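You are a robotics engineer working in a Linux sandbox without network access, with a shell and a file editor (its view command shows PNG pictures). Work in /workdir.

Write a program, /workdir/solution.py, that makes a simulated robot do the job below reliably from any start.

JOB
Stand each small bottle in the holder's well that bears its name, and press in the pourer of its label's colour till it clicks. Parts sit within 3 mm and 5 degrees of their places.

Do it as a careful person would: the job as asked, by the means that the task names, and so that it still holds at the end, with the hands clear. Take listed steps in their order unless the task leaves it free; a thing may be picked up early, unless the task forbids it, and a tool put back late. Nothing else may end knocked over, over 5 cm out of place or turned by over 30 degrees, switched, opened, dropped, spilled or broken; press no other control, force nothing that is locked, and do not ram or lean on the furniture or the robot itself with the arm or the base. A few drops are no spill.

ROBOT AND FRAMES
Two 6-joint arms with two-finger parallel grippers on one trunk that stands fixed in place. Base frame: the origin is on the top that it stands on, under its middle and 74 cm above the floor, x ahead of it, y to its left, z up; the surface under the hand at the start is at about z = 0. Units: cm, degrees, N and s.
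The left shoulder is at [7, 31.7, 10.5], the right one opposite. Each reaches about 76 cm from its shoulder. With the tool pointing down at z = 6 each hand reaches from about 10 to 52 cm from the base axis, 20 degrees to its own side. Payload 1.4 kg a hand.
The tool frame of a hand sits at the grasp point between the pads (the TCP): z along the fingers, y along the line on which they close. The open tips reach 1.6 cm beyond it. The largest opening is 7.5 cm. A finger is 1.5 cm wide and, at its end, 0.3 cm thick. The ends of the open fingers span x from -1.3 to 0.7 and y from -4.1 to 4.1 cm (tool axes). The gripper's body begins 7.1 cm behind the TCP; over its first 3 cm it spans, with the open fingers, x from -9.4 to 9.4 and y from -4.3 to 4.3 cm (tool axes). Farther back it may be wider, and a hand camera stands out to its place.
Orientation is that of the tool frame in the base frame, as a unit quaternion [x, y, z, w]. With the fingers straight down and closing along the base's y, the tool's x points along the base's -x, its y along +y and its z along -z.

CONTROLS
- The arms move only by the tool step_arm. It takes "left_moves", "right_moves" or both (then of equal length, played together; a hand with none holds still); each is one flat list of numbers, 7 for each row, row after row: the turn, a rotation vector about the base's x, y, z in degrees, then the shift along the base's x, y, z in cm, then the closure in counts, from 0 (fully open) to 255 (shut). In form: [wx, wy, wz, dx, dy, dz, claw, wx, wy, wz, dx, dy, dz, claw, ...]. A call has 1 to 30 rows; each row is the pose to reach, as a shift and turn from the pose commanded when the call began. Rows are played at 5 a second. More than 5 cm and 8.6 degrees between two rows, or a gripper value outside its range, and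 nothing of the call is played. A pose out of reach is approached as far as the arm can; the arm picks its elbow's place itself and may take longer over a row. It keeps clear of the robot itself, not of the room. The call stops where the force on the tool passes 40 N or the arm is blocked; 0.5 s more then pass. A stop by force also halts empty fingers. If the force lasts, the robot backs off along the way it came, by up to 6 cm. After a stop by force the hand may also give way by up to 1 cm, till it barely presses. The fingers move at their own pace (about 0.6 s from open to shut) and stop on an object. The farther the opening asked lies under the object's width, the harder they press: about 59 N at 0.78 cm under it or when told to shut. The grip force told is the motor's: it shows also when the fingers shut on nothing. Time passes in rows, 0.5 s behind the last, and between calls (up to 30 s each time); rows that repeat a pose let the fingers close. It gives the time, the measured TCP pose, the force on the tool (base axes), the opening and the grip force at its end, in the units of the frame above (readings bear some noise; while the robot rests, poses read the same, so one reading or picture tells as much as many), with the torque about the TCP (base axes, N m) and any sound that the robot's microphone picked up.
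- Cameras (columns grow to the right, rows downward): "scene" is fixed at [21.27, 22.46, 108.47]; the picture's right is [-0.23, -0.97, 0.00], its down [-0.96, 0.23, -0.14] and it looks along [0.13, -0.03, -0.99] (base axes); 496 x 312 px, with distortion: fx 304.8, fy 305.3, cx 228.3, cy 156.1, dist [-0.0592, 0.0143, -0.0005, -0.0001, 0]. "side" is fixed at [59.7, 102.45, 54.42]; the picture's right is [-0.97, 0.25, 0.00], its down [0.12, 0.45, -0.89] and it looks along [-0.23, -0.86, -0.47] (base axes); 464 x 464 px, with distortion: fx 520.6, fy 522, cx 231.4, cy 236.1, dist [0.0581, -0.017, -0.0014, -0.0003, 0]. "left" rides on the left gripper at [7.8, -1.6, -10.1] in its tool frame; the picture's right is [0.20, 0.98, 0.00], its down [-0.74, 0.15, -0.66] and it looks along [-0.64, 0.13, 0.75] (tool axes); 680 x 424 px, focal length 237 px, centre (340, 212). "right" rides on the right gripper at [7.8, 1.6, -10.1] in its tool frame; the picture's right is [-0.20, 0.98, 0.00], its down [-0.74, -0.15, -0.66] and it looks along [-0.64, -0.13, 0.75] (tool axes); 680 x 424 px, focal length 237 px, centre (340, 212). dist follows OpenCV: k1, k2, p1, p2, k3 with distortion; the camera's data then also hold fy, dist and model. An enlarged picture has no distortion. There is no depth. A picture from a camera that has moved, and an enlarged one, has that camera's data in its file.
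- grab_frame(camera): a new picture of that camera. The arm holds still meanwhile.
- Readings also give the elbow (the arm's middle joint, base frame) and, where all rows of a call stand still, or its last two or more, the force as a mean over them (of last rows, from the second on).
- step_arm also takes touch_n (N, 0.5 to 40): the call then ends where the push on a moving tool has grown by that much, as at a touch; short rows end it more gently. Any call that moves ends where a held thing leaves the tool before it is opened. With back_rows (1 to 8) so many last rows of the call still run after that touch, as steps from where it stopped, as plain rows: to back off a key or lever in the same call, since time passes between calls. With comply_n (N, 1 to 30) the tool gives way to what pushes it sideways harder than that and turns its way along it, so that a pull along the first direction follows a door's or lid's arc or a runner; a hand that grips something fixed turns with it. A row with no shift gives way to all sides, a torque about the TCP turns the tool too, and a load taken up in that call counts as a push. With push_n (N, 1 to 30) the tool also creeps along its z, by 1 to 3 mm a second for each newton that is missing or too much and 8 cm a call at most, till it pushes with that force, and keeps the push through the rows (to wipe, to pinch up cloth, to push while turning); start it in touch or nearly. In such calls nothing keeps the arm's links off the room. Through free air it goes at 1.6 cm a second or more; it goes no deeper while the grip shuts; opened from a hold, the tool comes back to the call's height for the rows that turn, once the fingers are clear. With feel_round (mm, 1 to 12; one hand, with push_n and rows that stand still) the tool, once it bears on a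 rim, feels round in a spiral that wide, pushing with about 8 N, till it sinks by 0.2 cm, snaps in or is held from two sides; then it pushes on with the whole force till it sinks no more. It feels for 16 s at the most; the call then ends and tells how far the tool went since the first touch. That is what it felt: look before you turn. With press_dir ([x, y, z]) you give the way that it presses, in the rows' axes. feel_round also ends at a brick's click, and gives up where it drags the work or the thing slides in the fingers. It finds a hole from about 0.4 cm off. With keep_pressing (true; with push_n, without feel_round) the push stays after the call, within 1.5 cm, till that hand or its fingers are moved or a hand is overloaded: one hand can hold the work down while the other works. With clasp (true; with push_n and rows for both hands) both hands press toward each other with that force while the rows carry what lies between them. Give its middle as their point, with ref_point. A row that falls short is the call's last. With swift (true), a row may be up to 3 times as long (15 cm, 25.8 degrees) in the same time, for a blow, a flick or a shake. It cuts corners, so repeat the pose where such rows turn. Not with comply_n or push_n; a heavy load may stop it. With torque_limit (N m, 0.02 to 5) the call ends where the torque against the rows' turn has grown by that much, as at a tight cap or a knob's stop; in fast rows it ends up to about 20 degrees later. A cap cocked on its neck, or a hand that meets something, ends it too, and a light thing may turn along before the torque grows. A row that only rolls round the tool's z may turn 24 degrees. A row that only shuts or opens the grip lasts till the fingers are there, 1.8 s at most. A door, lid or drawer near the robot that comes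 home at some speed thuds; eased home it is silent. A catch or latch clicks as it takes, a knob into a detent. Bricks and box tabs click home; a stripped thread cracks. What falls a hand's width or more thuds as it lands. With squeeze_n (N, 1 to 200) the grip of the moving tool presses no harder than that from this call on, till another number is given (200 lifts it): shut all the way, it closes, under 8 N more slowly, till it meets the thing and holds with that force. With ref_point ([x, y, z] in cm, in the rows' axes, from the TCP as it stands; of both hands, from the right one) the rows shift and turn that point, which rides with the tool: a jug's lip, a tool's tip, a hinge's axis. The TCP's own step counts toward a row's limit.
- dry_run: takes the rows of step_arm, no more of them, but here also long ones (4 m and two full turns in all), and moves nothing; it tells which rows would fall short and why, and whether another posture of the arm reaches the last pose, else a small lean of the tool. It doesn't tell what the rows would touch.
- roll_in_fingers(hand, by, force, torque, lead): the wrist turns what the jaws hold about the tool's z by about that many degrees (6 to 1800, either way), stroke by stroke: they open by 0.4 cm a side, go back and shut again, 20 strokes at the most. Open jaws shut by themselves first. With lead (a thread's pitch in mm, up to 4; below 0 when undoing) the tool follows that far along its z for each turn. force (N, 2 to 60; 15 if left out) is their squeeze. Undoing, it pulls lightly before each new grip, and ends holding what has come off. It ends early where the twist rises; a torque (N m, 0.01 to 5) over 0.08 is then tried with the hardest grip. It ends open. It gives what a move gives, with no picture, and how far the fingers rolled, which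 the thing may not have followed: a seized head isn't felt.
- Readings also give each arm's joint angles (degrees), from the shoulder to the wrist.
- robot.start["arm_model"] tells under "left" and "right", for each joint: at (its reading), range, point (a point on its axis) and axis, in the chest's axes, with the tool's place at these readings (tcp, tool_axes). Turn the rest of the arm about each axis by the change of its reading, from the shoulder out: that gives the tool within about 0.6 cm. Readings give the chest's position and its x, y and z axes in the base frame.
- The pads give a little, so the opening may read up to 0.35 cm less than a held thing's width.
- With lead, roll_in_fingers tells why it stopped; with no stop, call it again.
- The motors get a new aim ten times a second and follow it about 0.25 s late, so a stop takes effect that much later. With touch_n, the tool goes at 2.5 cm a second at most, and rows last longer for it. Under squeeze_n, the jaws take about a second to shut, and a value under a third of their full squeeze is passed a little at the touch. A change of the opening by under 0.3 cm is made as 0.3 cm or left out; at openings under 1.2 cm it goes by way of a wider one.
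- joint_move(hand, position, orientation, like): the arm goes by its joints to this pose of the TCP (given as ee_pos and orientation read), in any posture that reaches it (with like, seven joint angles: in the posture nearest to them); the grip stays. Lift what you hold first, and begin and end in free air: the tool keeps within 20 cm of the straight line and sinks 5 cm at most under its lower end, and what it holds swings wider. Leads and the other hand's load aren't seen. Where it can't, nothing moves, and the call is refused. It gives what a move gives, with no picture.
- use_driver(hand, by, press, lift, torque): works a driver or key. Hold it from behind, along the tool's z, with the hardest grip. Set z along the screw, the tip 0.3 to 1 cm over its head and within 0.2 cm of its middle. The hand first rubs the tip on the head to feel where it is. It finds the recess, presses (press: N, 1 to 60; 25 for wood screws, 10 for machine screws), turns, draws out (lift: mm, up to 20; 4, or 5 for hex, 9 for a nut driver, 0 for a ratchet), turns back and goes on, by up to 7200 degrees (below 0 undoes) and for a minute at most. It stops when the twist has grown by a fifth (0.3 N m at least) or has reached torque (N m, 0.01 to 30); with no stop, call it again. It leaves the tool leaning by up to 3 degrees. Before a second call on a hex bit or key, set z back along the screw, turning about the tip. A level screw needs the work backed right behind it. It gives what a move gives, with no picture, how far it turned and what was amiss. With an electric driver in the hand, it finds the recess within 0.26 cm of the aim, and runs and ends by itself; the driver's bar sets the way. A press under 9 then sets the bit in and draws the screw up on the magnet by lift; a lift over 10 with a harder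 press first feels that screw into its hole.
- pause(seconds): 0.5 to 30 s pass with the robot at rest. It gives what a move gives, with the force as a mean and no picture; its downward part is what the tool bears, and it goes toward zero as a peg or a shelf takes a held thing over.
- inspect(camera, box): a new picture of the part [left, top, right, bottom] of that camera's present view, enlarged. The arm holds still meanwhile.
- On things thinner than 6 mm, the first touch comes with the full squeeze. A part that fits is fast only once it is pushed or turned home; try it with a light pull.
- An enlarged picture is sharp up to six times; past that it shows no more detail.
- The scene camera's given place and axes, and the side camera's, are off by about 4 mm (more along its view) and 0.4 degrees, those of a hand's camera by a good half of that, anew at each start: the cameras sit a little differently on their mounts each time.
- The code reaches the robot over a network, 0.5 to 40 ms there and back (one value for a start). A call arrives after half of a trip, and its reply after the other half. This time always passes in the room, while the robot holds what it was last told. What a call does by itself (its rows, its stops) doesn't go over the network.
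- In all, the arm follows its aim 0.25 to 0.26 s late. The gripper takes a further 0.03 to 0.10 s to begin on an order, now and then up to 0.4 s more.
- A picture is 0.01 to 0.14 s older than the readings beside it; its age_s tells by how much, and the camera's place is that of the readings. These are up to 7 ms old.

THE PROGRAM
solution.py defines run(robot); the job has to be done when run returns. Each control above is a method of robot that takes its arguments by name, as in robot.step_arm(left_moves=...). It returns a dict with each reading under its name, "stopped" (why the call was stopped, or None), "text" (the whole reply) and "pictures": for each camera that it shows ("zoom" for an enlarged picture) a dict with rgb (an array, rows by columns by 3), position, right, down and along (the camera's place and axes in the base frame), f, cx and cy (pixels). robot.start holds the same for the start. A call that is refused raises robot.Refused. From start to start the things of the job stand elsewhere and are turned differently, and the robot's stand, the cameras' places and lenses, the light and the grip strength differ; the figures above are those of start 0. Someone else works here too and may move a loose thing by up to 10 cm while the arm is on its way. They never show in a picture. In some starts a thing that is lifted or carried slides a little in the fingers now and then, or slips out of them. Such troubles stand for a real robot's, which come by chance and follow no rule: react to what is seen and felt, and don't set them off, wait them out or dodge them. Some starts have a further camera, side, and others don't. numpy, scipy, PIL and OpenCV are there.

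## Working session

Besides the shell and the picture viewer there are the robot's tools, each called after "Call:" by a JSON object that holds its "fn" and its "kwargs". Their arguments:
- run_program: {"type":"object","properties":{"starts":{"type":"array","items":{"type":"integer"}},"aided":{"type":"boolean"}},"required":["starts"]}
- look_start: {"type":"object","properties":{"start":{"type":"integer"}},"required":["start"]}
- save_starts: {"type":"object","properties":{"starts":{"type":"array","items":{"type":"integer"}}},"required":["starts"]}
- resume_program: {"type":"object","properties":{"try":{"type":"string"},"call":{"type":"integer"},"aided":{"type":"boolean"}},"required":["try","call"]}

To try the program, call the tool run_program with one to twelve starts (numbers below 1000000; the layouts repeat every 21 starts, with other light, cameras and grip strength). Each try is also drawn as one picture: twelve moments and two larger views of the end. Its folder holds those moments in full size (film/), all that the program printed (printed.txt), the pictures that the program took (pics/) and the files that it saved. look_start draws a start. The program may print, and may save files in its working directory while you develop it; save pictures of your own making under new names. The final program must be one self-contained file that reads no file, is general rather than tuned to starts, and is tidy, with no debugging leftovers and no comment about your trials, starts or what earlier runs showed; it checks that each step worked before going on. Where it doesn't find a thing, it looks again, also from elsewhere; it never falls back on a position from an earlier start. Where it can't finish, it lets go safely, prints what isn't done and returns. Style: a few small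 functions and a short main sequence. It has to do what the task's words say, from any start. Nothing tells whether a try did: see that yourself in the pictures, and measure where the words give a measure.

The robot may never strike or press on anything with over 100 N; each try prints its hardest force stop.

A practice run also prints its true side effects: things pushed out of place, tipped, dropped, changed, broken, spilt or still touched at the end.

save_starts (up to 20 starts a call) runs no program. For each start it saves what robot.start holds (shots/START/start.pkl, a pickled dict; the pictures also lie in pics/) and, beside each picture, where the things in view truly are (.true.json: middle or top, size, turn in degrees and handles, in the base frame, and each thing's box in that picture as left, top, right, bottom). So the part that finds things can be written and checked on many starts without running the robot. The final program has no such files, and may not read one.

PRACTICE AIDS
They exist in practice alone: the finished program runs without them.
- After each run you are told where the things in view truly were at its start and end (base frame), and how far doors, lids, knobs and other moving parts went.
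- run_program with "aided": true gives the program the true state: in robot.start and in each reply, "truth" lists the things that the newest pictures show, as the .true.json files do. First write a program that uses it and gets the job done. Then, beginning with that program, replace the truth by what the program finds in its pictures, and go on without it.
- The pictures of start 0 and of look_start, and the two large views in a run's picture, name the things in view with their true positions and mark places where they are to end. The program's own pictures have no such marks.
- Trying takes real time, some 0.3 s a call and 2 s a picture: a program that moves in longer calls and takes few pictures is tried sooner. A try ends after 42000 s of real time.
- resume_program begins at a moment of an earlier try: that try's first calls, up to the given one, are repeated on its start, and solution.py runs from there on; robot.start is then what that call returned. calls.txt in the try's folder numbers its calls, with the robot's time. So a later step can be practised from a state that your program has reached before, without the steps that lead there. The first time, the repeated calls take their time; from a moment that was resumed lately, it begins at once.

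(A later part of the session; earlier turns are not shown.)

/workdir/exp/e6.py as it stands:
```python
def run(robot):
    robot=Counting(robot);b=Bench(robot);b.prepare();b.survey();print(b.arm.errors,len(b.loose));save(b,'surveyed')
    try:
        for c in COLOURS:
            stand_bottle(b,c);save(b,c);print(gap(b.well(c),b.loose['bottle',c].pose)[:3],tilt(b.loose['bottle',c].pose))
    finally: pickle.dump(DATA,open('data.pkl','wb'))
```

```bash
cd /workdir; wc -l src/*.py exp/dev.py exp/trace.py exp/e6.py; cat src/a_geometry.py src/b_things.py
```

```text
   76 src/a_geometry.py
   89 src/b_things.py
  254 src/c_arm.py
  266 src/d_seeing.py
  115 src/e_looking.py
   73 src/f_bench.py
  173 src/g_moves.py
   14 src/h_job.py
   57 exp/dev.py
   23 exp/trace.py
    6 exp/e6.py
 1146 total
"""Stand four bottles in their named wells and press a pourer of the same colour into each.

Lengths are in cm and angles in degrees. A pose is a 4 x 4 matrix in the base frame.
"""
import itertools
from dataclasses import dataclass, field

import cv2
import numpy as np
from numpy.linalg import inv, norm
from scipy.optimize import least_squares
from scipy.sparse.csgraph import dijkstra
from scipy.spatial.transform import Rotation

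COLOURS = ("blue", "orange", "green", "red")  # in the leaflet's order
WELLS = (-12.75, -4.25, 4.25, 12.75)
HOLDER_TOP, WELL_FLOOR, WELL_RADIUS = 3.4, 1.0, 2.8
HOLES, BLOCK_TOP = (-7.5, -2.5, 2.5, 7.5), 2.8
MOUTH = 11.8  # above the bottle's foot
CORK, COLLAR = 2.0, 2.75  # the cork's length and the collar's middle, from the cork's end
UP = np.array([0.0, 0.0, 1.0])


class Setback(Exception):
    """A step did not work out; it can be tried anew after another look."""


# ---------------------------------------------------------------- geometry

def pose(place=(0, 0, 0), turn=(0, 0, 0)):
    """A pose from a place and a rotation vector or matrix."""
    T = np.eye(4)
    T[:3, 3] = place
    T[:3, :3] = turn if np.ndim(turn) == 2 else cv2.Rodrigues(np.radians(np.array(turn, float)))[0]
    return T


def apply(T, points):
    return np.asarray(points) @ np.swapaxes(T[..., :3, :3], -1, -2) + (T[:3, 3] if T.ndim == 2 else T[:, None, :3, 3])


def nudged(T, change):
    """T, shifted by change[:3] and turned about its own origin by change[3:]."""
    return pose(T[:3, 3] + change[:3], change[3:]) @ pose(turn=T[:3, :3])


def gap(A, B):
    """The change that takes pose A to pose B."""
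    return np.r_[B[:3, 3] - A[:3, 3], Rotation.from_matrix(B[:3, :3] @ A[:3, :3].T).as_rotvec(degrees=True)]


def raised(T, height):
    return pose(height * UP) @ T


def unit(v):
    return v / (norm(v, axis=-1, keepdims=True) + 1e-9)


def tilt(T):
    return np.degrees(np.arccos(np.clip(T[2, 2], -1, 1)))


def ramp(x, low, high):
    return np.clip((x - low) / (high - low), 0, 1)


def ring(radius, z, x=0.0, corners=32):
    a = (np.arange(corners) + 0.5) * 2 * np.pi / corners
    return np.c_[x + radius * np.cos(a), radius * np.sin(a), np.full(corners, z)]


def cuboid(xs, ys, zs):
    return np.array(list(itertools.product(xs, ys, zs)), float)


# ---------------------------------------------------------------- things

@dataclass(eq=False)
class Thing:
    kind: str
    pose: np.ndarray
    colour: object = None  # for the holder, the colours of its four name labels

    def middle(self):
        return apply(self.pose, MIDDLES.get(self.kind, 0) * UP)


TABLE = Thing("level", pose())
CROWD = Thing("level", pose(MOUTH * UP))  # above it, nothing is in the way that has yet to be found


def outlines(thing):
    """The convex patches that a thing shows: (corners, shade, 1 if the shade is inside, else -1)."""
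    c = thing.colour
    if thing.kind == "bottle":
        return [(np.r_[ring(2.73, 2.5), ring(2.73, 6.85)], c, 1), (ring(2.73, 6.85), c, -1),
                (np.r_[ring(1.28, 9.52), ring(1.28, 10.8)], c, 1), (ring(1.28, 10.8), c, -1)]
    if thing.kind == "pourer":
        return [(np.r_[ring(1.4, 2.0), ring(1.515, 2.1), ring(1.515, 3.4), ring(1.4, 3.5)], c, 1),
                (np.r_[ring(0.62, 0.0), ring(0.7, 0.1), ring(0.76, 1.9)], "dark", 1)]
    if thing.kind == "block":
        return [(cuboid((-10, 10), (-2.5, 2.5), (0, BLOCK_TOP)), "slate", 1)]
    if thing.kind == "fingers":
        return [(FINGER * [1, side, 1], "slate", 1) for side in (-1, 1)]
    if thing.kind == "leaflet":
        return [(np.array([[x, y, z] for x in (-21, 21) for y, z in ((0, 0.3), (15.1, 26.5))]), "paper", 1)]
    patches = []
    for x, label, ends in zip(WELLS, c, ((-17.5, -8.5), (-8.5, 0), (0, 8.5), (8.5, 17.5))):
        patches += [(cuboid((x - 3.6, x + 3.6), (-5.7, -3.6), [HOLDER_TOP]), label, 1),
                    (cuboid(ends, (-6, 4), [HOLDER_TOP]), "wood", 1),
                    (ring(WELL_RADIUS, HOLDER_TOP - 0.25, x), "wood", -1)]
    return patches


def moved(thing, change):
    """A thing's pose after a shift and a turn about its middle."""
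    middle = pose(MIDDLES.get(thing.kind, 0) * UP)
    return nudged(thing.pose @ middle, change) @ inv(middle)


MIDDLES = {"pourer": COLLAR, "bottle": 6}
FINGER = np.array([(0.6, 3.76, 1.5), (0.6, 4, 1.45), (0.65, 4.41, -1), (-0.8, 3.76, 1.2), (-4.15, 3.76, -3.5)])
SPOUT = np.array([(0.085 * (z - 3.5) ** 2, 0, z) for z in np.linspace(4.2, 7.7, 8)])
RESTS = ((1.5, 90), (2.65, 68), (3.65, 0), (4.6, 90), (13.6, 0), (15, 0))  # a pourer's collar height and tilt
BALLS = {  # x, y, z, radius: stand-ins for a carried thing
    "bottle": np.array([[0, 0, 6.5, 2.9], [0, 0, 3, 2.9], [0, 0, 10.7, 1.5]]
                       + [[*p, 0.8] for p in ring(2.0, 0.8, corners=8)]),
    "pourer": np.array([[0, 0, 0.7, 0.75], [0, 0, COLLAR, 1.5], [0, 0, 4.7, 0.6], [0.5, 0, 6.3, 0.6],
                        [1.3, 0, 7.6, 0.5]])}


def solid(local, middle, half):
    """Distance of points from a box (three half sizes) or an upright cylinder (radius, half height)."""
    d = np.abs(local - middle)
    if len(half) == 2:
        d = np.stack([np.hypot(d[..., 0], d[..., 1]), d[..., 2]], -1)
    d = d - half
    return norm(np.maximum(d, 0), axis=-1) + np.minimum(d.max(-1), 0)


def distance(thing, points):
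    """Distance of points from a thing's surface."""
    p = apply(inv(thing.pose), points)
    if thing.kind == "bottle":
        return np.min([solid(p, (0, 0, 4.2), (2.75, 4.2)), solid(p, (0, 0, 8.6), (2.0, 0.4)),
                       solid(p, (0, 0, 10), (1.3, 1.8))], axis=0)
    if thing.kind == "pourer":
        return np.min([solid(p, (0, 0, 1), (0.77, 1)), solid(p, (0, 0, COLLAR), (1.5, 0.75))]
                      + [norm(p - point, axis=-1) - 0.45 for point in SPOUT[[1, 3, 5, 7]]], axis=0)
    if thing.kind == "block":
        return solid(p, (0, 0, 1.4), (10, 2.5, 1.4))
    if thing.kind == "leaflet":
        return np.minimum(solid(apply(pose(turn=(30, 0, 0)), p), (0, 10, 15), (21.5, 10.3, 16)), 16 - p[..., 1])
    if thing.kind == "level":
        return p[..., 2]
    if thing.kind == "pole":
        return np.minimum(solid(p, (0, 0, 5), (4.8, 5)), solid(p, (-1.5, 0, 50), (3.5, 50)))
    if thing.kind == "arm":
        return solid(p, (18, 0, 25), (28, 7, 25))
    off_well = np.hypot(np.abs(np.abs(p[..., 0]) - 8.5) - 4.25, p[..., 1])
    hollow = np.minimum(WELL_RADIUS - off_well, p[..., 2] - WELL_FLOOR)
    return np.maximum(solid(p, (0, -1, 0), (17.5, 5, HOLDER_TOP)), hollow)
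```

```bash
cd /workdir; cat src/c_arm.py
```

```text
# ---------------------------------------------------------------- the arm

# Joints: swivel, shoulder, elbow, wrist pitch, wrist yaw, roll. At zero the forearm is level and the tool
# points down. For each: its axis and its place in the link before it.
JOINTS = ((2, (0, 0, 0)), (1, (2, 0, 0)), (1, (0, 0, 26.4)), (1, (24.5, 0, 6)), (0, (0, 0, -7.4)), (2, (0, 0, 0)))
TOOL = pose((-4.4, 0, -16.63), (0, 180, 0))
LOWEST, HIGHEST = np.array([-146, -70, -80, -160, -86, -116]), np.array([146, 110, 75, -4, 86, 116])
SWEEP = np.array([0.6, 0.6, 0.5, 0.35, 0.3, 0.2])  # cm that the hand goes for each degree of a joint
SOFTNESS = 32.8 / np.array([80, 80, 80, 40, 10, 10])  # degrees of yield for each N cm of work per degree
FULL_OPENING = 7.5


def link_poses(base, q):
    """Poses of the six links and the tool, for one set of joint angles or many."""
    q, T, poses = np.radians(q), base, []
    for (axis, place), angle in zip(JOINTS, q.T):
        step = np.tile(pose(place), q.shape[:-1] + (1, 1))
        i, j = (axis + 1) % 3, (axis + 2) % 3
        step[..., i, i] = step[..., j, j] = np.cos(angle)
        step[..., j, i], step[..., i, j] = np.sin(angle), -np.sin(angle)
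        T = T @ step
        poses.append(T)
    return poses + [T @ TOOL]


def joint_angles(base, tool):
    """Joint angles for one tool pose or many; nan where it is too far."""
    W = inv(base) @ tool @ inv(TOOL)
    x, y, z = W[..., :3, 3].T
    swivel = np.arctan2(y, x)
    c, s = np.cos(swivel)[..., None], np.sin(swivel)[..., None]
    ahead, across = c * W[..., 0, :3] + s * W[..., 1, :3], c * W[..., 1, :3] - s * W[..., 0, :3]
    pitch = np.arctan2(ahead[..., 2], W[..., 2, 2])
    r, h = np.hypot(x, y) - 2 + 7.4 * np.sin(pitch), z + 7.4 * np.cos(pitch)
    upper, fore, span = 26.4, np.hypot(24.5, 6), np.hypot(r, h)
    with np.errstate(invalid="ignore"):
        shoulder = np.arctan2(r, h) - np.arccos((upper ** 2 + span ** 2 - fore ** 2) / (2 * upper * span))
        elbow = np.arccos((span ** 2 - upper ** 2 - fore ** 2) / (2 * upper * fore)) - np.arctan2(24.5, 6)
    return np.degrees(np.stack([swivel, shoulder, elbow, pitch - shoulder - elbow,
                                -np.arcsin(np.clip(across[..., 2], -1, 1)),
                                np.arctan2(across[..., 0], across[..., 1])], -1))


def slack(q):
    """Degrees that are left to the nearest end of a joint's range."""
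    return np.nan_to_num(np.minimum(q - LOWEST, HIGHEST - q).min(-1), nan=-99)


def hand_balls(opening, lens):
    """Balls (x, y, z, radius) that fill the hand, with more to spare the farther they are from the tips."""
    balls = [(x, side * (opening / 2 + r), z, r) for side in (-1, 1) for z, r, xs in (
        (1.45, 0.15, (-0.55, 0.55)), (0.3, 0.28, (-1.7, -0.6, 0.45)), (-1.2, 0.48, (-3, -1.4, 0.25)),
        (-3, 0.72, (-4.4, -2.2, 0)), (-5, 1.0, (-6.2, -3.2, -0.3)), (-6.4, 1.15, (-8.3, -5.7, -3, -0.4))) for x in xs]
    balls += [(*p, 1.5) for p in cuboid((-8, -5.5, -3, -0.5), (-3, 0, 3), [-8.4])]
    balls += [(-4.4, 0, z, 3.1) for z in (-11.5, -14.5, -17)]
    balls += [(x, lens[1, 3] * x / 8, -11.3, r) for x, r in ((1.5, 0.8), (4, 0.8), (6.5, 0.8), (8.8, 1.6))]
    balls = np.array(balls)
    balls[:, 3] += 0.08 * (1.45 - balls[:, 2])
    return balls


LINK_BALLS = [np.array([(0, 0, -7, 5.5), (1, 0, 0, 5.5)]), np.array([(0, 0, z, 4.2) for z in (6, 11, 16, 21, 26)]),
              np.array([(x, 0, 6, 4.2) for x in (3, 8, 13, 18, 24)]), np.array([(4, 0, -3, 4.0), (6.8, 0, -7.4, 5.0)])]


class Arm:
    """One arm, with what is known of its errors. Its joint angles are those that the motors read."""

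    def __init__(self, robot, hand):
        self.robot, self.hand, self.side = robot, hand, 1 if hand == "right" else -1
        start = robot.start
        self.base = pose(np.array(start["chest position"]) + [*start["arm_model"][hand]["point"][0][:2], 0])
        self.errors = np.zeros(15)  # of the joints' zeros, of the base's place and of the hand's pose
        self.drift = np.eye(4)  # what the last look has shown beyond these
        self.lag = np.outer([-1, 1], [0.25, 0.8, 0.8, 0.6, 0.65, 0.7])  # aim less reading, falling and rising
        self.claw, self.load, self.burden = 0, None, 0.0
        self.read(start)
        self.aim = self.q.copy()
        self.lens = inv(self.tool()) @ View(start["pictures"][hand]).pose

    def read(self, reply):
        a = reply[self.hand + "_joint angles"]
        q = np.array([self.side * a[0], a[1], a[3] - 90, a[4] - 90, self.side * (90 - a[5]), -self.side * a[6]])
        places = link_poses(self.base, q + np.r_[np.zeros((1, 6)), np.eye(6)])[-1][:, :3, 3]
        self.q = q + (reply[self.hand + "_ee_pos"] - places[0]) @ np.linalg.pinv(places[1:] - places[0])
        self.opening = reply[self.hand + "_opening"]
        self.force = np.array(reply.get(self.hand + "_mean force", reply[self.hand + "_contact_force"]))
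        self.reply = reply

    def tool(self, q=None):
        """Where the tool truly is, or would be at the joint angles q."""
        e = self.errors
        q = self.q if q is None else q
        return link_poses(pose(e[6:9]) @ self.base, q + e[:6])[-1] @ pose(e[9:12], e[12:]) @ self.drift

    def solve(self, tool):
        e = self.errors
        return joint_angles(pose(e[6:9]) @ self.base, tool @ inv(pose(e[9:12], e[12:]) @ self.drift)) - e[:6]

    def clearance(self, qs, things, opening, load=None):
        """For each set of joint angles, the least distance of arm, hand and load from things and each other."""
        fit = slack(qs) >= 0
        room = np.full(len(qs), -9.0)
        if fit.any():
            links = link_poses(pose(self.errors[6:9]) @ self.base, qs[fit] + self.errors[:6])
            tool, balls = self.tool(qs[fit]), hand_balls(opening, self.lens)
            if load:
                balls = np.r_[balls, np.c_[apply(load.pose, BALLS[load.kind][:, :3]), BALLS[load.kind][:, 3]]]
            groups = [*zip(links, LINK_BALLS), (tool, balls)]
            points = np.hstack([apply(T, group[:, :3]) for T, group in groups])
            radii = np.concatenate([group[:, 3] for _, group in groups])
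            own, hand = slice(0, 7), slice(-len(balls), None)
            apart = norm(points[:, hand, None] - points[:, None, own], axis=-1) - radii[own]
            room[fit] = np.min([(apart.min(2) - radii[hand]).min(1)]
                               + [(distance(thing, points[:, 2:]) - radii[2:]).min(1) for thing in things], 0)
        return room

    def give(self, q):
        """How far each joint yields to what bears down on the tool."""
        heights = link_poses(self.base, q + np.r_[np.zeros((1, 6)), np.eye(6)])[-1][:, 2, 3]
        return self.burden * (heights[0] - heights[1:]) * SOFTNESS

    def play(self, aims, **options):
        """Send one row for each set of joint angles."""
        for first in range(0, len(aims), 30):
            batch = np.array(aims[first:first + 30])
            origin = link_poses(self.base, self.aim)[-1]
            rows = [[*g[3:], *g[:3], self.claw] for g in (gap(origin, T) for T in link_poses(self.base, batch)[-1])]
            self.read(self.robot.step_arm(**{self.hand + "_moves": np.ravel(rows).tolist()}, **options))
            self.aim = batch[-1]
            if self.reply["stopped"]:
                self.aim = self.q.copy()
                raise Setback(f"the arm was stopped: {self.reply['stopped']}")

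    def follow(self, path, speed=3.5):
        """Go through the joint angles of a path at up to speed cm a row, leading each joint by its friction."""
        path = np.vstack([self.q, path])
        lead, aims = np.clip(self.aim - self.q + self.give(self.q), *self.lag), [self.aim]
        for before, q in zip(path, path[1:]):
            lead = np.where(q - before > 0.01, self.lag[1], np.where(q - before < -0.01, self.lag[0], lead))
            aims += steps(aims[-1], q + lead - self.give(q))
        aims = np.clip(aims, LOWEST - 2, HIGHEST + 2)
        tools = link_poses(self.base, aims)[-1]
        lengths = [max(norm(g[:3]) / speed, norm(g[3:]) / (2 * speed), 1e-6) for g in map(gap, tools, tools[1:])]
        done = np.r_[0, np.cumsum(lengths)]
        pace = np.minimum(1, 0.4 * np.minimum(np.arange(1, done[-1] + 3), np.arange(1, done[-1] + 3)[::-1]))
        marks = np.cumsum(pace) * done[-1] / pace.sum()
        self.play(list(np.array([np.interp(marks, done, joint) for joint in aims.T]).T) + [aims[-1]])

    def settle(self, tool, within=0.1, tries=5):
        """Bring the tool to a pose close by, joint by joint, learning how far each trails its aim."""
        goal = self.solve(tool)
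        if slack(goal) < -2:
            raise Setback("a pose is out of reach")
        for _ in range(tries):
            miss = gap(self.tool(), tool)
            if norm(miss[:3]) < within and norm(miss[3:]) < 8 * within:
                break
            off, give = goal - self.q, self.give(goal)
            way, moving = (off > 0).astype(int), np.abs(off) * SWEEP > 0.4 * within
            aim = np.where(moving, goal + self.lag[way, range(6)] - give, self.aim)
            self.play(steps(self.aim, aim) + [aim])
            trail = np.clip(self.aim - self.q + give, -3, 3)
            self.lag[way, range(6)] = np.where(moving, trail, self.lag[way, range(6)])

    def glide(self, tool, speed=1.5):
        """Move the tool along a straight line."""
        path = self.solve(line(self.tool(), tool))[1:]
        if slack(path).min() < -2:
            raise Setback("a pose is out of reach")
        self.follow(path, speed)

    def grip(self, opening, **options):
        self.claw = round(255 * (1 - opening / FULL_OPENING))
        self.play([self.aim] * 5, **options)


def steps(start, goal):
    """Joint angles up to 2 degrees apart that lead to goal."""
    return list(np.linspace(start, goal, int(np.abs(goal - start).max() / 2) + 2)[1:])


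def line(A, B):
    """Poses about 1 cm apart from A to B."""
    change = gap(A, B)
    count = int(max(norm(change[:3]), norm(change[3:]) / 4)) + 2
    return np.array([nudged(A, share * change) for share in np.linspace(0, 1, count)])


def route(nodes, joints_of, clearance_of, fare):
    """The cheapest free path from the first node to the second, by way of the others, as joint angles."""
    room = clearance_of(joints_of(nodes))
    keep = (room > 2) | (np.arange(len(nodes)) < 2)
    nodes, room = nodes[keep], np.minimum(room[keep] - 0.3, 1.5)
    cost, paths = fare(nodes[:, None], nodes[None]) + 3, {}
    while True:
        before = dijkstra(cost, directed=False, indices=0, return_predecessors=True)[1]
        if before[1] < 0 or len(paths) > 600:
            raise Setback("no free way was found")
        stops = [1]
        while stops[0]:
            stops.insert(0, before[stops[0]])
        legs = list(zip(stops, stops[1:]))
        for a, b in legs:
            if (a, b) not in paths:
                share = np.linspace(0, 1, int(cost[a, b] / 1.5) + 2)
                qs = paths[a, b] = joints_of(nodes[a] + share[:, None] * (nodes[b] - nodes[a]))
                needed = np.minimum(1.5, np.minimum(room[a] + share * cost[a, b] / 8,
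                                                    room[b] + (1 - share) * cost[a, b] / 8))
                if (clearance_of(qs) < needed).any() or np.abs(np.diff(qs, axis=0)).max() > 30:
                    cost[a, b] = cost[b, a] = 0
        if all(cost[leg] for leg in legs):
            return np.vstack([paths[leg][1:] for leg in legs])


def travel(arm, goal, things):
    """Take the hand, and a pourer in it, to the joint angles goal."""
    rng = np.random.default_rng(0)
    start = np.clip(arm.q, LOWEST, HIGHEST)
    nodes = start + rng.random((400, 1)) * (goal - start)
    nodes += (rng.normal(0, 1, (400, 6)) * [10, 14, 12, 18, 15, 15] + [0, -14, -4, -18, 0, 0]) * rng.random((400, 1)) * 2
    path = route(np.vstack([start, goal, nodes]), lambda q: q,
                 lambda q: arm.clearance(q, things, arm.opening, arm.load),
                 lambda a, b: norm((a - b) * SWEEP, axis=-1))
    arm.follow(path)
    arm.drift = np.eye(4)




def carry(arm, goal, things):
    """Take an upright bottle to the tool pose goal, without tipping it and as low as the way allows."""
    def polar(tool):
        foot = (tool @ arm.load.pose)[:3, 3]
        heading = heading_of(arm, foot)
        swing = (np.degrees(np.arctan2(-tool[0, 1], tool[1, 1])) - heading + 180) % 360 - 180
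        return np.array([heading, norm((foot - arm.base[:3, 3])[:2]), foot[2], swing])

    def frame(node):
        return pose([*arm.base[:2, 3], 0], node[0] * UP) @ pose((node[1], 0, node[2]), node[3] * UP)

    ends, rng = np.array([polar(arm.tool()), polar(goal)]), np.random.default_rng(0)
    held = inv(frame(ends[1])) @ goal
    nodes = ends[0] + rng.random((600, 1)) * (ends[1] - ends[0]) + rng.normal(0, 1, (600, 4)) * [12, 8, 0, 15]
    nodes[:, 2] = 2.5 + 16 * rng.random(600) ** 2
    arm.follow(route(np.vstack([ends, nodes]), lambda ns: arm.solve(np.array([frame(n) for n in ns]) @ held),
                     lambda q: arm.clearance(q, things, arm.opening, arm.load),
                     lambda a, b: norm((a - b) * [0.65, 1, 2, 0.3], axis=-1)), 2.5)
    arm.drift = np.eye(4)


def heading_of(arm, point):
    x, y = (point - arm.base[:3, 3])[:2]
    return np.degrees(np.arctan2(y, x))
```

```bash
cd /workdir; cat src/d_seeing.py
```

```text
# ---------------------------------------------------------------- seeing

HUES = {  # hue, its tolerance, and the saturations between which the shade comes in
    "blue": (221, 25, 0.2, 0.4), "green": (115, 38, 0.15, 0.35), "red": (358, 9, 0.35, 0.55),
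    "orange": (23, 7, 0.42, 0.68), "wood": (34, 8, 0.15, 0.3)}


def likeness(rgb, shade):
    """How well each pixel shows a shade, from 0 to 1."""
    h, s, v = cv2.split(cv2.cvtColor(rgb, cv2.COLOR_RGB2HSV))
    if shade == "dark":
        return ramp(v, 0.55, 0.15) * ramp(s * v, 0.12, 0.05)
    if shade == "slate":
        red, _, blue = cv2.split(rgb)
        return ramp((red - blue) / (red + blue + 0.15), 0.14, 0.02) * ramp(v, 0.65, 0.42) * ramp(s * v, 0.2, 0.12)
    if shade == "paper":
        return ramp(v, 0.4, 0.75) * ramp(s, 0.4, 0.25)
    hue, width, pale, full = HUES[shade]
    like = ramp(np.abs((h - hue + 180) % 360 - 180), width + 7, width) * ramp(s, pale, full) * ramp(v, 0.04, 0.1)
    return like * np.minimum(1.6 * v, 1 + v / 2) if shade == "wood" else like


class View:
    """A picture with its camera."""

    def __init__(self, picture):
        self.rgb = picture["rgb"].astype(np.float32) / 255
        self.size = np.array(self.rgb.shape[1::-1])
        axes = np.array([picture["right"], picture["down"], picture["along"]]).T
        self.pose = pose(picture["position"], Rotation.from_matrix(axes).as_matrix())
        self.f = np.array([picture["f"], picture.get("fy", picture["f"])])
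        self.centre = np.array([picture["cx"], picture["cy"]]) - 0.5
        self.bend = picture.get("dist", (0, 0))
        self.on_hand, self.blurred = False, {}

    def pixels(self, local):
        """Pixels of points that are given in the camera's frame."""
        xy = local[..., :2] / np.maximum(local[..., 2:], 0.01)
        r2 = np.minimum((xy ** 2).sum(-1, keepdims=True), 2)
        return self.centre + self.f * xy * (1 + self.bend[0] * r2 + self.bend[1] * r2 ** 2)

    def project(self, points):
        return self.pixels(apply(inv(self.pose), points))

    def holds(self, uv, margin=0):
        return ((uv >= margin) & (uv <= self.size - 1 - margin)).all(-1)

    def sample(self, uv, blur):
        if blur not in self.blurred:
            self.blurred[blur] = cv2.GaussianBlur(self.rgb, (0, 0), blur)
        return cv2.remap(self.blurred[blur], uv.astype(np.float32), None, cv2.INTER_LINEAR,
                         borderMode=cv2.BORDER_REPLICATE)

    def tint(self, points, shade):
        uv = self.project(points)
        return likeness(self.sample(uv, 1.0), shade) * self.holds(uv)


def find_edges(view, corners, shade, sign, reach):
    """Seek a patch's edge within reach cm of its outline; corners are in the camera's frame.

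    Gives a function from the corners to the edge's misses, and a weight for each miss.
    """
    uv = view.pixels(corners)
    if corners[:, 2].min() < 1 or (uv.max(0) < 0).any() or (uv.min(0) > view.size).any():
        return None
    a = cv2.convexHull(uv.astype(np.float32), returnPoints=False).ravel()
    b = np.roll(a, -1)
    run = np.cumsum(norm(uv[b] - uv[a], axis=1) + 1e-6)
    marks = np.arange(2, run[-1], max(4, run[-1] / 120))
    k = np.searchsorted(run, marks)
    a, b = a[k], b[k]
    back = ((run[k] - marks) / (norm(uv[b] - uv[a], axis=1) + 1e-6))[:, None]
    keep = view.holds(uv[a] * back + uv[b] * (1 - back), 4)
    if not keep.any():
        return None
    a, b, back = a[keep], b[keep], back[keep]
    spots, outward = uv[a] * back + uv[b] * (1 - back), sign * unit(uv[b] - uv[a])[:, ::-1] * [1, -1]
    span = reach * view.f[0] / corners[:, 2].mean()
    step = max(1, round(span / 10))
    half = max(2, int(span / step))
    rgb = view.sample(spots[:, None] + step * np.arange(-half - 3, half + 4)[:, None] * outward[:, None], 0.7 * step)
    like = likeness(rgb, shade)
    contrast = norm(rgb[:, 4:-2] - rgb[:, 2:-4], axis=2) / (norm(rgb[:, 3:-3], axis=2) + 0.15)
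    score = contrast * np.clip((like[:, :-6] + like[:, 1:-5] - like[:, 5:-1] - like[:, 6:]) / 2, 0, 1)
    best = np.clip((score * np.exp(-0.7 * np.linspace(-1, 1, 2 * half + 1) ** 2)).argmax(1), 1, 2 * half - 1)
    low, peak, high = (contrast[range(len(best)), best + i] for i in (-1, 0, 1))
    shift = best - half + np.clip((high - low) / np.maximum(4 * peak - 2 * low - 2 * high, 1e-6), -1, 1)
    found = (spots * outward).sum(1) + step * shift

    def misses(moved):
        uv = view.pixels(moved)
        return (((uv[a] * back + uv[b] * (1 - back)) * outward).sum(1) - found) / max(0.6, span / 6)

    return misses, ramp(score[range(len(best)), best], 0.01, 0.05)


def fit_outlines(views, things, arrange, spread, reaches):
    """Fit unknowns x, expected within spread of zero, to the things' outlines in the views.

    arrange(x) gives the cameras' poses and the things' poses. Returns x, its covariance and, for each view
    and thing, the share of each patch's outline that was seen where it belongs.
    """
    spread = np.array(spread, float)
    patches = [outlines(thing) for thing in things]
    keys = [(v, t, p) for v in range(len(views)) for t in range(len(things)) for p in range(len(patches[t]))]

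    def corners(x, wanted):
        cameras, poses = arrange(x)
        seen_from = [[inv(C) @ T for T in poses] for C in cameras]
        return [apply(seen_from[v][t], patches[t][p][0]) for v, t, p in wanted]

    x, firmness = np.zeros(len(spread)), np.diag(spread ** -2)
    shares = [np.zeros((len(views), len(p))) for p in patches]
    for reach in reaches:
        edges = {(v, t, p): find_edges(views[v], c, *patches[t][p][1:], reach)
                 for (v, t, p), c in zip(keys, corners(x, keys))}
        edges = {key: edge for key, edge in edges.items() if edge}
        if not edges:
            return x, inv(firmness), shares
        tried = np.array([np.concatenate([misses(c) for (misses, _), c in zip(edges.values(), corners(x + d, edges))])
                          for d in np.r_[np.zeros((1, len(x))), 1e-3 * np.eye(len(x))]])
        miss, slope = tried[0], (tried[1:] - tried[0]).T / 1e-3
        trust, step = np.concatenate([weight for _, weight in edges.values()]), np.zeros(len(x))
        for width in (6, 4, 3, 2, 1.5, 1.5):
            weight = 0.25 * trust / (1 + ((miss + slope @ step) / width) ** 2) ** 2
            firmness = slope.T @ (slope * weight[:, None]) + np.diag(spread ** -2)
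            step = -np.linalg.solve(firmness, slope.T @ (weight * miss) + x / spread ** 2)
        x = x + step
    hits = np.split(trust * (np.abs(miss + slope @ step) < 2.5), np.cumsum([len(w) for _, w in edges.values()]))
    for (v, t, p), hit in zip(edges, hits):
        shares[t][v, p] = hit.sum() / max(len(hit), 12)
    return x, inv(firmness), shares


def narrowing(reach, last):
    return np.r_[reach, np.geomspace(reach, last, 6), last]


def locate(views, thing, spread, reach, last=0.15):
    """Fit one thing's pose, with the cameras where they are; gives the shares of its outlines seen."""
    x, _, shares = fit_outlines(views, [thing], lambda x: ([v.pose for v in views], [moved(thing, x)]),
                                spread, narrowing(reach, last))
    thing.pose = moved(thing, x)
    return shares[0]


GRID = np.stack(np.meshgrid(np.arange(-20, 100.0), np.arange(-90, 90.0), [0.0], indexing="ij"), -1)[:, :, 0]


def scan(views, probes, yaws):
    """The pose on the table at which probes (x, y, z, shade, weight) score best."""
    maps = {(z, shade): sum(view.tint(GRID + z * UP, shade) for view in views)
            for z, shade in {probe[2:4] for probe in probes}}
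    best = (-np.inf, None)
    for yaw in yaws:
        turn = pose(turn=yaw * UP)
        score = sum(weight * np.roll(maps[z, shade], -np.rint(apply(turn, (x, y, 0))[:2]).astype(int), (0, 1))
                    for x, y, z, shade, weight in probes)
        if score.max() > best[0]:
            best = (score.max(), pose(GRID.reshape(-1, 3)[score.argmax()]) @ turn)
    return best[1]


def match(views, corners, shade, poses, lid=None):
    """For each pose, how well the views show a patch's shade inside its outline, but for a lid, and not round it."""
    ways, score = ring(1, 0, corners=12)[:, :2], np.zeros(len(poses))
    for view in views:
        seen = inv(view.pose) @ poses
        middle = apply(seen, [corners.mean(0)])[:, 0]
        shown = np.flatnonzero(view.holds(view.pixels(middle)) & (middle[:, 2] > 5))
        if len(shown):
            uv = view.pixels(apply(seen[shown], corners))
            rim = np.take_along_axis(uv, (ways @ uv.transpose(0, 2, 1)).argmax(2)[..., None], 1)
            inner = np.hstack([rim + share * (uv.mean(1, keepdims=True) - rim) for share in (0.15, 0.35, 0.6)])
            outer = rim + ways * 0.5 * view.f[0] / middle[shown, 2, None, None]
            bare = np.ones(inner.shape[:2])
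            if lid is not None:
                bare = (inner @ ways.T > (view.pixels(apply(seen[shown], lid)) @ ways.T).max(1)[:, None]).any(2)
            inside = (likeness(view.sample(inner, 0.7), shade) * bare).sum(1) / np.maximum(bare.sum(1), 12)
            score[shown] += np.maximum(inside - likeness(view.sample(outer, 0.7), shade).mean(1), 0) ** 2
    return score


def spout_match(views, poses):
    """For each pose of a pourer, how clearly the views show a narrow streak along its spout."""
    score = 0
    for view in views:
        local = apply(inv(view.pose) @ poses, SPOUT)
        uv = view.pixels(local)
        across = unit(np.gradient(uv, axis=1))[..., ::-1] * [1, -1] * view.f[0] / np.maximum(local[..., 2:], 5)
        rgb = np.array([view.sample(uv + offset * across, 0.7) for offset in np.linspace(-0.6, 0.6, 7)])
        streak = norm(np.diff(rgb, axis=0), axis=-1).sum(0) - norm(rgb[0] - rgb[-1], axis=-1)
        score += (ramp(streak / (norm(rgb, axis=-1).mean(0) + 0.15), 0.05, 0.5) * view.holds(uv)).mean(1) ** 2
    return score


def shifted(T, shifts):
    poses = np.tile(T, (len(shifts), 1, 1))
    poses[:, :3, 3] += shifts
    return poses


def turn_spout(views, pourer):
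    """Turn a pourer about its axis till its bent spout lies where the views show it."""
    poses = pourer.pose @ np.array([pose(turn=spin * UP) for spin in range(0, 360, 10)])
    pourer.pose = poses[spout_match(views, poses).argmax()]


def likely_places(views, corners, shade, points, count, lid=None):
    """The few points, well apart, about which a patch is seen best."""
    if len(points):
        points = points[np.max([view.tint(points[None] + corners.mean(0), shade)[0] for view in views], 0) > 0.15]
    score = match(views, corners, shade, shifted(pose(), points), lid)
    while count and score.max(initial=0) > 0.05:
        best, count = points[score.argmax()], count - 1
        score[norm(points - best, axis=1) < 3] = 0
        near = best + cuboid(*[np.linspace(-0.75, 0.75, 7)] * 2, [0])
        yield near[match(views, corners, shade, shifted(pose(), near), lid).argmax()]


def spot_bottle(views, colour, places, others):
    """The bottle of this colour that the views show best at one of the places, and how sure that is."""
    found = [(None, 0)]
    label, lid = (patch[0][::2] for patch in outlines(Thing("bottle", pose(), colour))[:2])
    for place in likely_places(views, label, colour, places, 3, lid):
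        bottle = Thing("bottle", pose(place), colour)
        if min(distance(other, place + UP * 2) for other in others if other.kind == "holder") < 2:
            bottle.pose[2, 3] = WELL_FLOOR
        shares = locate(views, bottle, (1, 1, 0.01, 0.01, 0.01, 0.01), 1, 0.3)
        found.append((bottle, (shares[:, 0] ** 2 + shares[:, 0] * shares[:, 2]).sum()))
    return max(found, key=lambda pair: pair[1])


def spot_pourer(views, colour, places, others):
    """The same for a pourer, in any of the ways in which it can rest among the others."""
    found = [(None, 0)]
    collar, cork = (patch[0][::3] for patch in outlines(Thing("pourer", pose(), colour)))
    ball = np.r_[ring(1.3, 0, corners=8), ring(0.9, 0.9, corners=8), ring(0.9, -0.9, corners=8)]
    for height, lean in RESTS:
        points = places + height * UP
        room = np.min([distance(other, points) for other in others], 0)
        points = points[(room > 0.3) & (room < (np.inf if height < 2 else 3))]
        for point in likely_places(views, ball, colour, points, 2):
            poses = np.array([pose(point, yaw * UP) @ pose(turn=(0, lean, 0)) @ pose(-COLLAR * UP, spin * UP)
                              for yaw in range(0, 360, 12 if lean else 360) for spin in range(0, 360, 60)])
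            score = match(views, collar, colour, poses) + match(views, cork, "dark", poses)
            pourer = Thing("pourer", poses[(score + 0.5 * spout_match(views, poses)).argmax()], colour)
            shares = locate(views, pourer, (0.5, 0.5, 0.1, 1, 1, 6), 0.6, 0.2)
            filled = [match([view], collar, colour, pourer.pose[None])[0] for view in views]
            found.append((pourer, shares[:, 0] ** 2 @ filled))
    return max(found, key=lambda pair: pair[1])


def spot_block(views, *_):
    """The same for the black block with its row of holes."""
    probes = [(x, y, BLOCK_TOP, "slate", 1) for x in (-9, -5, 0, 5, 9) for y in (-2, 0, 2)]
    probes += [(x, y, BLOCK_TOP, "slate", -1) for x in (-9, -5, 0, 5, 9) for y in (-4, 4)]
    probes += [(x, y, BLOCK_TOP, "slate", -1) for x in (-11.5, 11.5) for y in (-1, 1)]
    block = Thing("block", scan(views, probes, range(0, 180, 4)))
    return block, (locate(views, block, (2, 2, 0.01, 0.01, 0.01, 8), 1.5, 0.3)[:, 0] ** 2).sum()


SPOTTERS = {"bottle": spot_bottle, "pourer": spot_pourer, "block": spot_block}
```

```bash
cd /workdir; cat src/e_looking.py src/f_bench.py
```

```text
# ---------------------------------------------------------------- looking

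def box_round(view, point, radius):
    """The box in a whole picture that holds a ball, moved in from the picture's borders."""
    local = apply(inv(view.pose), point)
    half = np.clip(radius * view.f[0] * norm(local) / local[2] ** 2 / view.size[1], 1 / 12, 0.49) * view.size
    middle = np.clip(view.pixels(local), half, view.size - half)
    return [int(b) for b in (*(middle - half), *(middle + half))]


def hand_views(arm, *balls):
    """The hand camera's whole picture, and an enlarged one of each ball (point, radius)."""
    views = [View(arm.robot.grab_frame(camera=arm.hand)["pictures"][arm.hand])]
    views[0].pose = arm.tool() @ arm.lens
    for point, radius in balls:
        box = box_round(views[0], point, radius)
        views.append(View(arm.robot.inspect(camera=arm.hand, box=box)["pictures"]["zoom"]))
        views[-1].pose = views[0].pose
    return views


def look(arm, views, spreads, hand_spread, reach, last=0.1):
    """Correct the hand's pose, and those of things, by the hand camera's views.

    spreads tells for each thing how far it may be off (None: not at all); for the load, in the tool's axes.
    Gives the shares of each thing's outlines that were seen, and the covariance of the hand's pose.
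    """
    things, tool = list(spreads), arm.tool()
    loose = [thing for thing in things if spreads[thing] is not None]

    def changed(x):
        changes = dict(zip(loose, x[6:].reshape(-1, 6)))
        return {thing: moved(thing, changes[thing]) if thing in changes else thing.pose for thing in things}

    def arrange(x):
        hand = nudged(tool, x[:6])
        return [hand @ arm.lens] * len(views), [hand @ T if t is arm.load else T for t, T in changed(x).items()]

    spread = np.concatenate([np.repeat(hand_spread, 3)] + [spreads[thing] for thing in loose])
    x, covariance, shares = fit_outlines(views, things, arrange, spread, narrowing(reach, last))
    for thing, T in changed(x).items():
        thing.pose = T
    arm.drift = arm.drift @ inv(tool) @ nudged(tool, x[:6])
    for view in views:
        view.pose = arm.tool() @ arm.lens
    return dict(zip(things, shares)), covariance[:6, :6]


def leaning(place, heading, lean, roll=0, sideways=0):
    """A tool pose whose fingers point down, swung toward a heading by lean."""
    return (pose(place, heading * UP) @ pose(turn=(0, -lean, 0)) @ pose(turn=(sideways, 0, 0))
            @ pose(turn=roll * UP) @ pose(turn=(0, 180, 0)))


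def lookout(arm, heading, reach=16, height=24, lean=24, roll=0, sideways=0):
    """Joint angles that hold the hand above everything on the table."""
    place = apply(pose([*arm.base[:2, 3], 0], heading * UP), (reach, 0, height))
    return arm.solve(leaning(place, heading, lean, roll, sideways))


def find_holder(views):
    probes = [(x + dx, -4.65, HOLDER_TOP, colour, 1) for x, colour in zip(WELLS, COLOURS) for dx in (-3, 0, 3)]
    probes += [(x, y, HOLDER_TOP, "wood", 0.3) for x in (-16.5, -8.5, 0, 8.5, 16.5) for y in (-2, 0.5, 3)]
    probes += [(x, -1, HOLDER_TOP, colour, -1) for x, colour in zip(WELLS, COLOURS) if colour != "orange"]
    return Thing("holder", scan(views, probes, range(-180, 1, 3)), COLOURS)


def find_leaflet(views, holder):
    heights = [(15.1 * share, 26.5 * share) for share in (0.06, 0.3, 0.6)]
    probes = [(x, y, z, "paper", 1) for x in (-19.5, -10, 0, 10, 19.5) for y, z in heights]
    probes += [(x, y, z, "paper", -1) for x in (-22.5, 22.5) for y, z in heights]
    probes += [(x, -1.5, 0, "paper", -1) for x in (-19.5, -10, 0, 10, 19.5)]
    facing = np.degrees(np.arctan2(holder.pose[1, 0], holder.pose[0, 0]))
    leaflet = Thing("leaflet", scan(views, probes, facing + np.arange(-45, 46, 3)))
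    locate(views, leaflet, (2, 2, 0.3, 0.3, 0.3, 4), 2, 0.4)
    return leaflet


def fit_errors(arm, views, sightings):
    """Fit the camera's place on the hand to the fingers in its views, and the arm's errors to its sightings."""
    lens = arm.lens
    x = fit_outlines(views, [Thing("fingers", pose())], lambda x: ([nudged(lens, x)] * len(views), [pose()]),
                     [0.25] * 6, narrowing(0.7, 0.12))[0]
    arm.lens, arm.drift = nudged(lens, x * [1, 1, 1, 0, 0, 0]), np.eye(4)
    spread = np.repeat([2.5, 2.5, 0.8, 0.12, 0.3], 3)

    def misses(x):
        arm.errors = x * spread
        return np.concatenate([x] + [firmness @ gap(arm.tool(q), camera @ inv(arm.lens))
                                     for q, camera, firmness in sightings])

    arm.errors = least_squares(misses, np.zeros(15), loss="soft_l1", f_scale=3).x * spread


def calibrate(arm, holder, things):
    """Find the arm's errors by looking at the holder from several postures."""
    middle = holder.pose[:3, 3]
    heading, reach = heading_of(arm, middle), norm((middle - arm.base[:3, 3])[:2])
    views, sightings = [], []
    for turn, nearer, lean, roll, sideways in ((0, 12, 20, 0, 0), (20, 4, 25, -80, 0), (15, 10, 20, -30, -30),
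                                               (0, 14, 50, 0, 0), (-15, 10, 20, 30, 30), (-20, 4, 25, 80, 0)):
        goal = lookout(arm, heading + turn, max(reach - nearer, 18), 22, lean, roll, sideways)
        if arm.clearance(goal[None], things, FULL_OPENING)[0] > 1.5:
            travel(arm, goal, things)
            views += hand_views(arm)
            look(arm, views[-1:], {holder: None}, (1.5, 4), 3, 0.5)
            shares, covariance = look(arm, views[-1:], {holder: None}, (1.5, 4), 0.6, 0.2)
            if shares[holder].sum() > 3:
                firmness = np.linalg.cholesky(inv(covariance + np.diag(np.repeat([0.05, 0.15], 3) ** 2))).T
                sightings.append((arm.q, views[-1].pose, firmness))
            fit_errors(arm, views, sightings)
    if len(sightings) < 3:
        raise Setback("the hand camera does not show the holder")


class Bench:
    """The arm that does the work, and what is known of the things round it."""

    def __init__(self, robot):
        self.robot, self.overview = robot, View(robot.start["pictures"]["scene"])
        self.holder = find_holder([self.overview])
        arms = [Arm(robot, hand) for hand in ("left", "right")]
        self.arm, idle = sorted(arms, key=lambda arm: norm(arm.base[:2, 3] - self.holder.pose[:2, 3]))
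        self.fixed = [Thing("pole", pose()), Thing("arm", pose([*idle.base[:2, 3], 0], idle.q[0] * UP))]
        self.scene_error, self.loose = 0, {}

    def around(self, *but):
        """All that is in the way."""
        return [t for t in (TABLE, *self.fixed, *self.loose.values()) if t not in but and t is not self.arm.load]

    def well(self, colour):
        """The pose of a bottle that stands in the well with its name."""
        return self.holder.pose @ pose((WELLS[COLOURS.index(colour)], 0, WELL_FLOOR))

    def from_above(self, point, radius):
        view = View(self.robot.inspect(camera="scene", box=box_round(self.overview, point, radius))["pictures"]["zoom"])
        view.pose = raised(view.pose, -self.scene_error)
        return view

    def prepare(self):
        """Swing the arm aside, find the holder and the leaflet, and learn the arm's errors."""
        arm, here = self.arm, self.arm.tool()[:3, 3]
        arm.glide(arm.tool(lookout(arm, heading_of(arm, here), norm((here - arm.base[:3, 3])[:2]), lean=28)), 3)
        for aside in (-70, 45, -100):
            travel(arm, lookout(arm, heading_of(arm, self.holder.pose[:3, 3]) + arm.side * aside), [CROWD, *self.fixed])
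            whole = [View(self.robot.grab_frame(camera="scene")["pictures"]["scene"])]
            self.holder = holder = find_holder(whole)
            views = [self.from_above(apply(holder.pose, (x, -1, 3)), 9) for x in (-8, 8)]
            locate(views, holder, (2, 2, 1, 0.01, 0.01, 4), 1.5, 0.3)
            if locate(views, holder, (2, 2, 1, 0.01, 0.01, 4), 0.3, 0.12)[:, ::3].max(0).min() > 0.5:
                self.scene_error, holder.pose[2, 3] = holder.pose[2, 3], 0
                self.fixed += [holder, find_leaflet(whole, holder)]
                return calibrate(arm, holder, [CROWD, *self.around()])
        raise Setback("the holder with its four names was not found")

    def tour(self, shift):
        """Views of the whole work area: from the hand all round, and from above while the arm is aside."""
        arm, things, views = self.arm, [CROWD, *self.around()], []
        heading = heading_of(arm, self.holder.pose[:3, 3]) + shift
        for turn, reach, roll in ((-10, 28, -80), (-60, 28, 80), (-45, 16, 0), (0, 17, 0), (45, 16, 0),
                                  (60, 28, -80), (10, 28, 80)):
            goals = np.array([lookout(arm, heading + share * turn, reach + more, roll=roll)
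                              for share in (1, 0.8, 0.6) for more in (0, -5, 5)])
            free = arm.clearance(goals, things, FULL_OPENING) > 2
            if free.any():
                travel(arm, goals[free.argmax()], things)
                views += hand_views(arm)
                look(arm, views[-1:], {self.holder: None}, (0.2, 0.4), 0.8, 0.25)
                arm.drift = np.eye(4)
            if abs(turn) == 45:
                opposite = pose([*arm.base[:2, 3], 0], (heading - 0.7 * turn) * UP)
                views += [self.from_above(apply(opposite, (r, 0, 0)), 19) for r in (22, 48)]
        return views

    def survey(self):
        """Find all loose things anew; look again from elsewhere while one is missing."""
        views, places = [], GRID[norm(GRID - self.arm.base[:3, 3], axis=-1) < 80]
        for shift in (0, 18, -18):
            views += self.tour(shift)
            self.loose = {}
            for kind, colour in [("block", None), *itertools.product(("bottle", "pourer"), COLOURS)]:
                thing, sureness = SPOTTERS[kind](views, colour, places, self.around(TABLE))
                if sureness > 1:
                    self.loose[kind, colour] = thing
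            if len(self.loose) == 9:
                break
```

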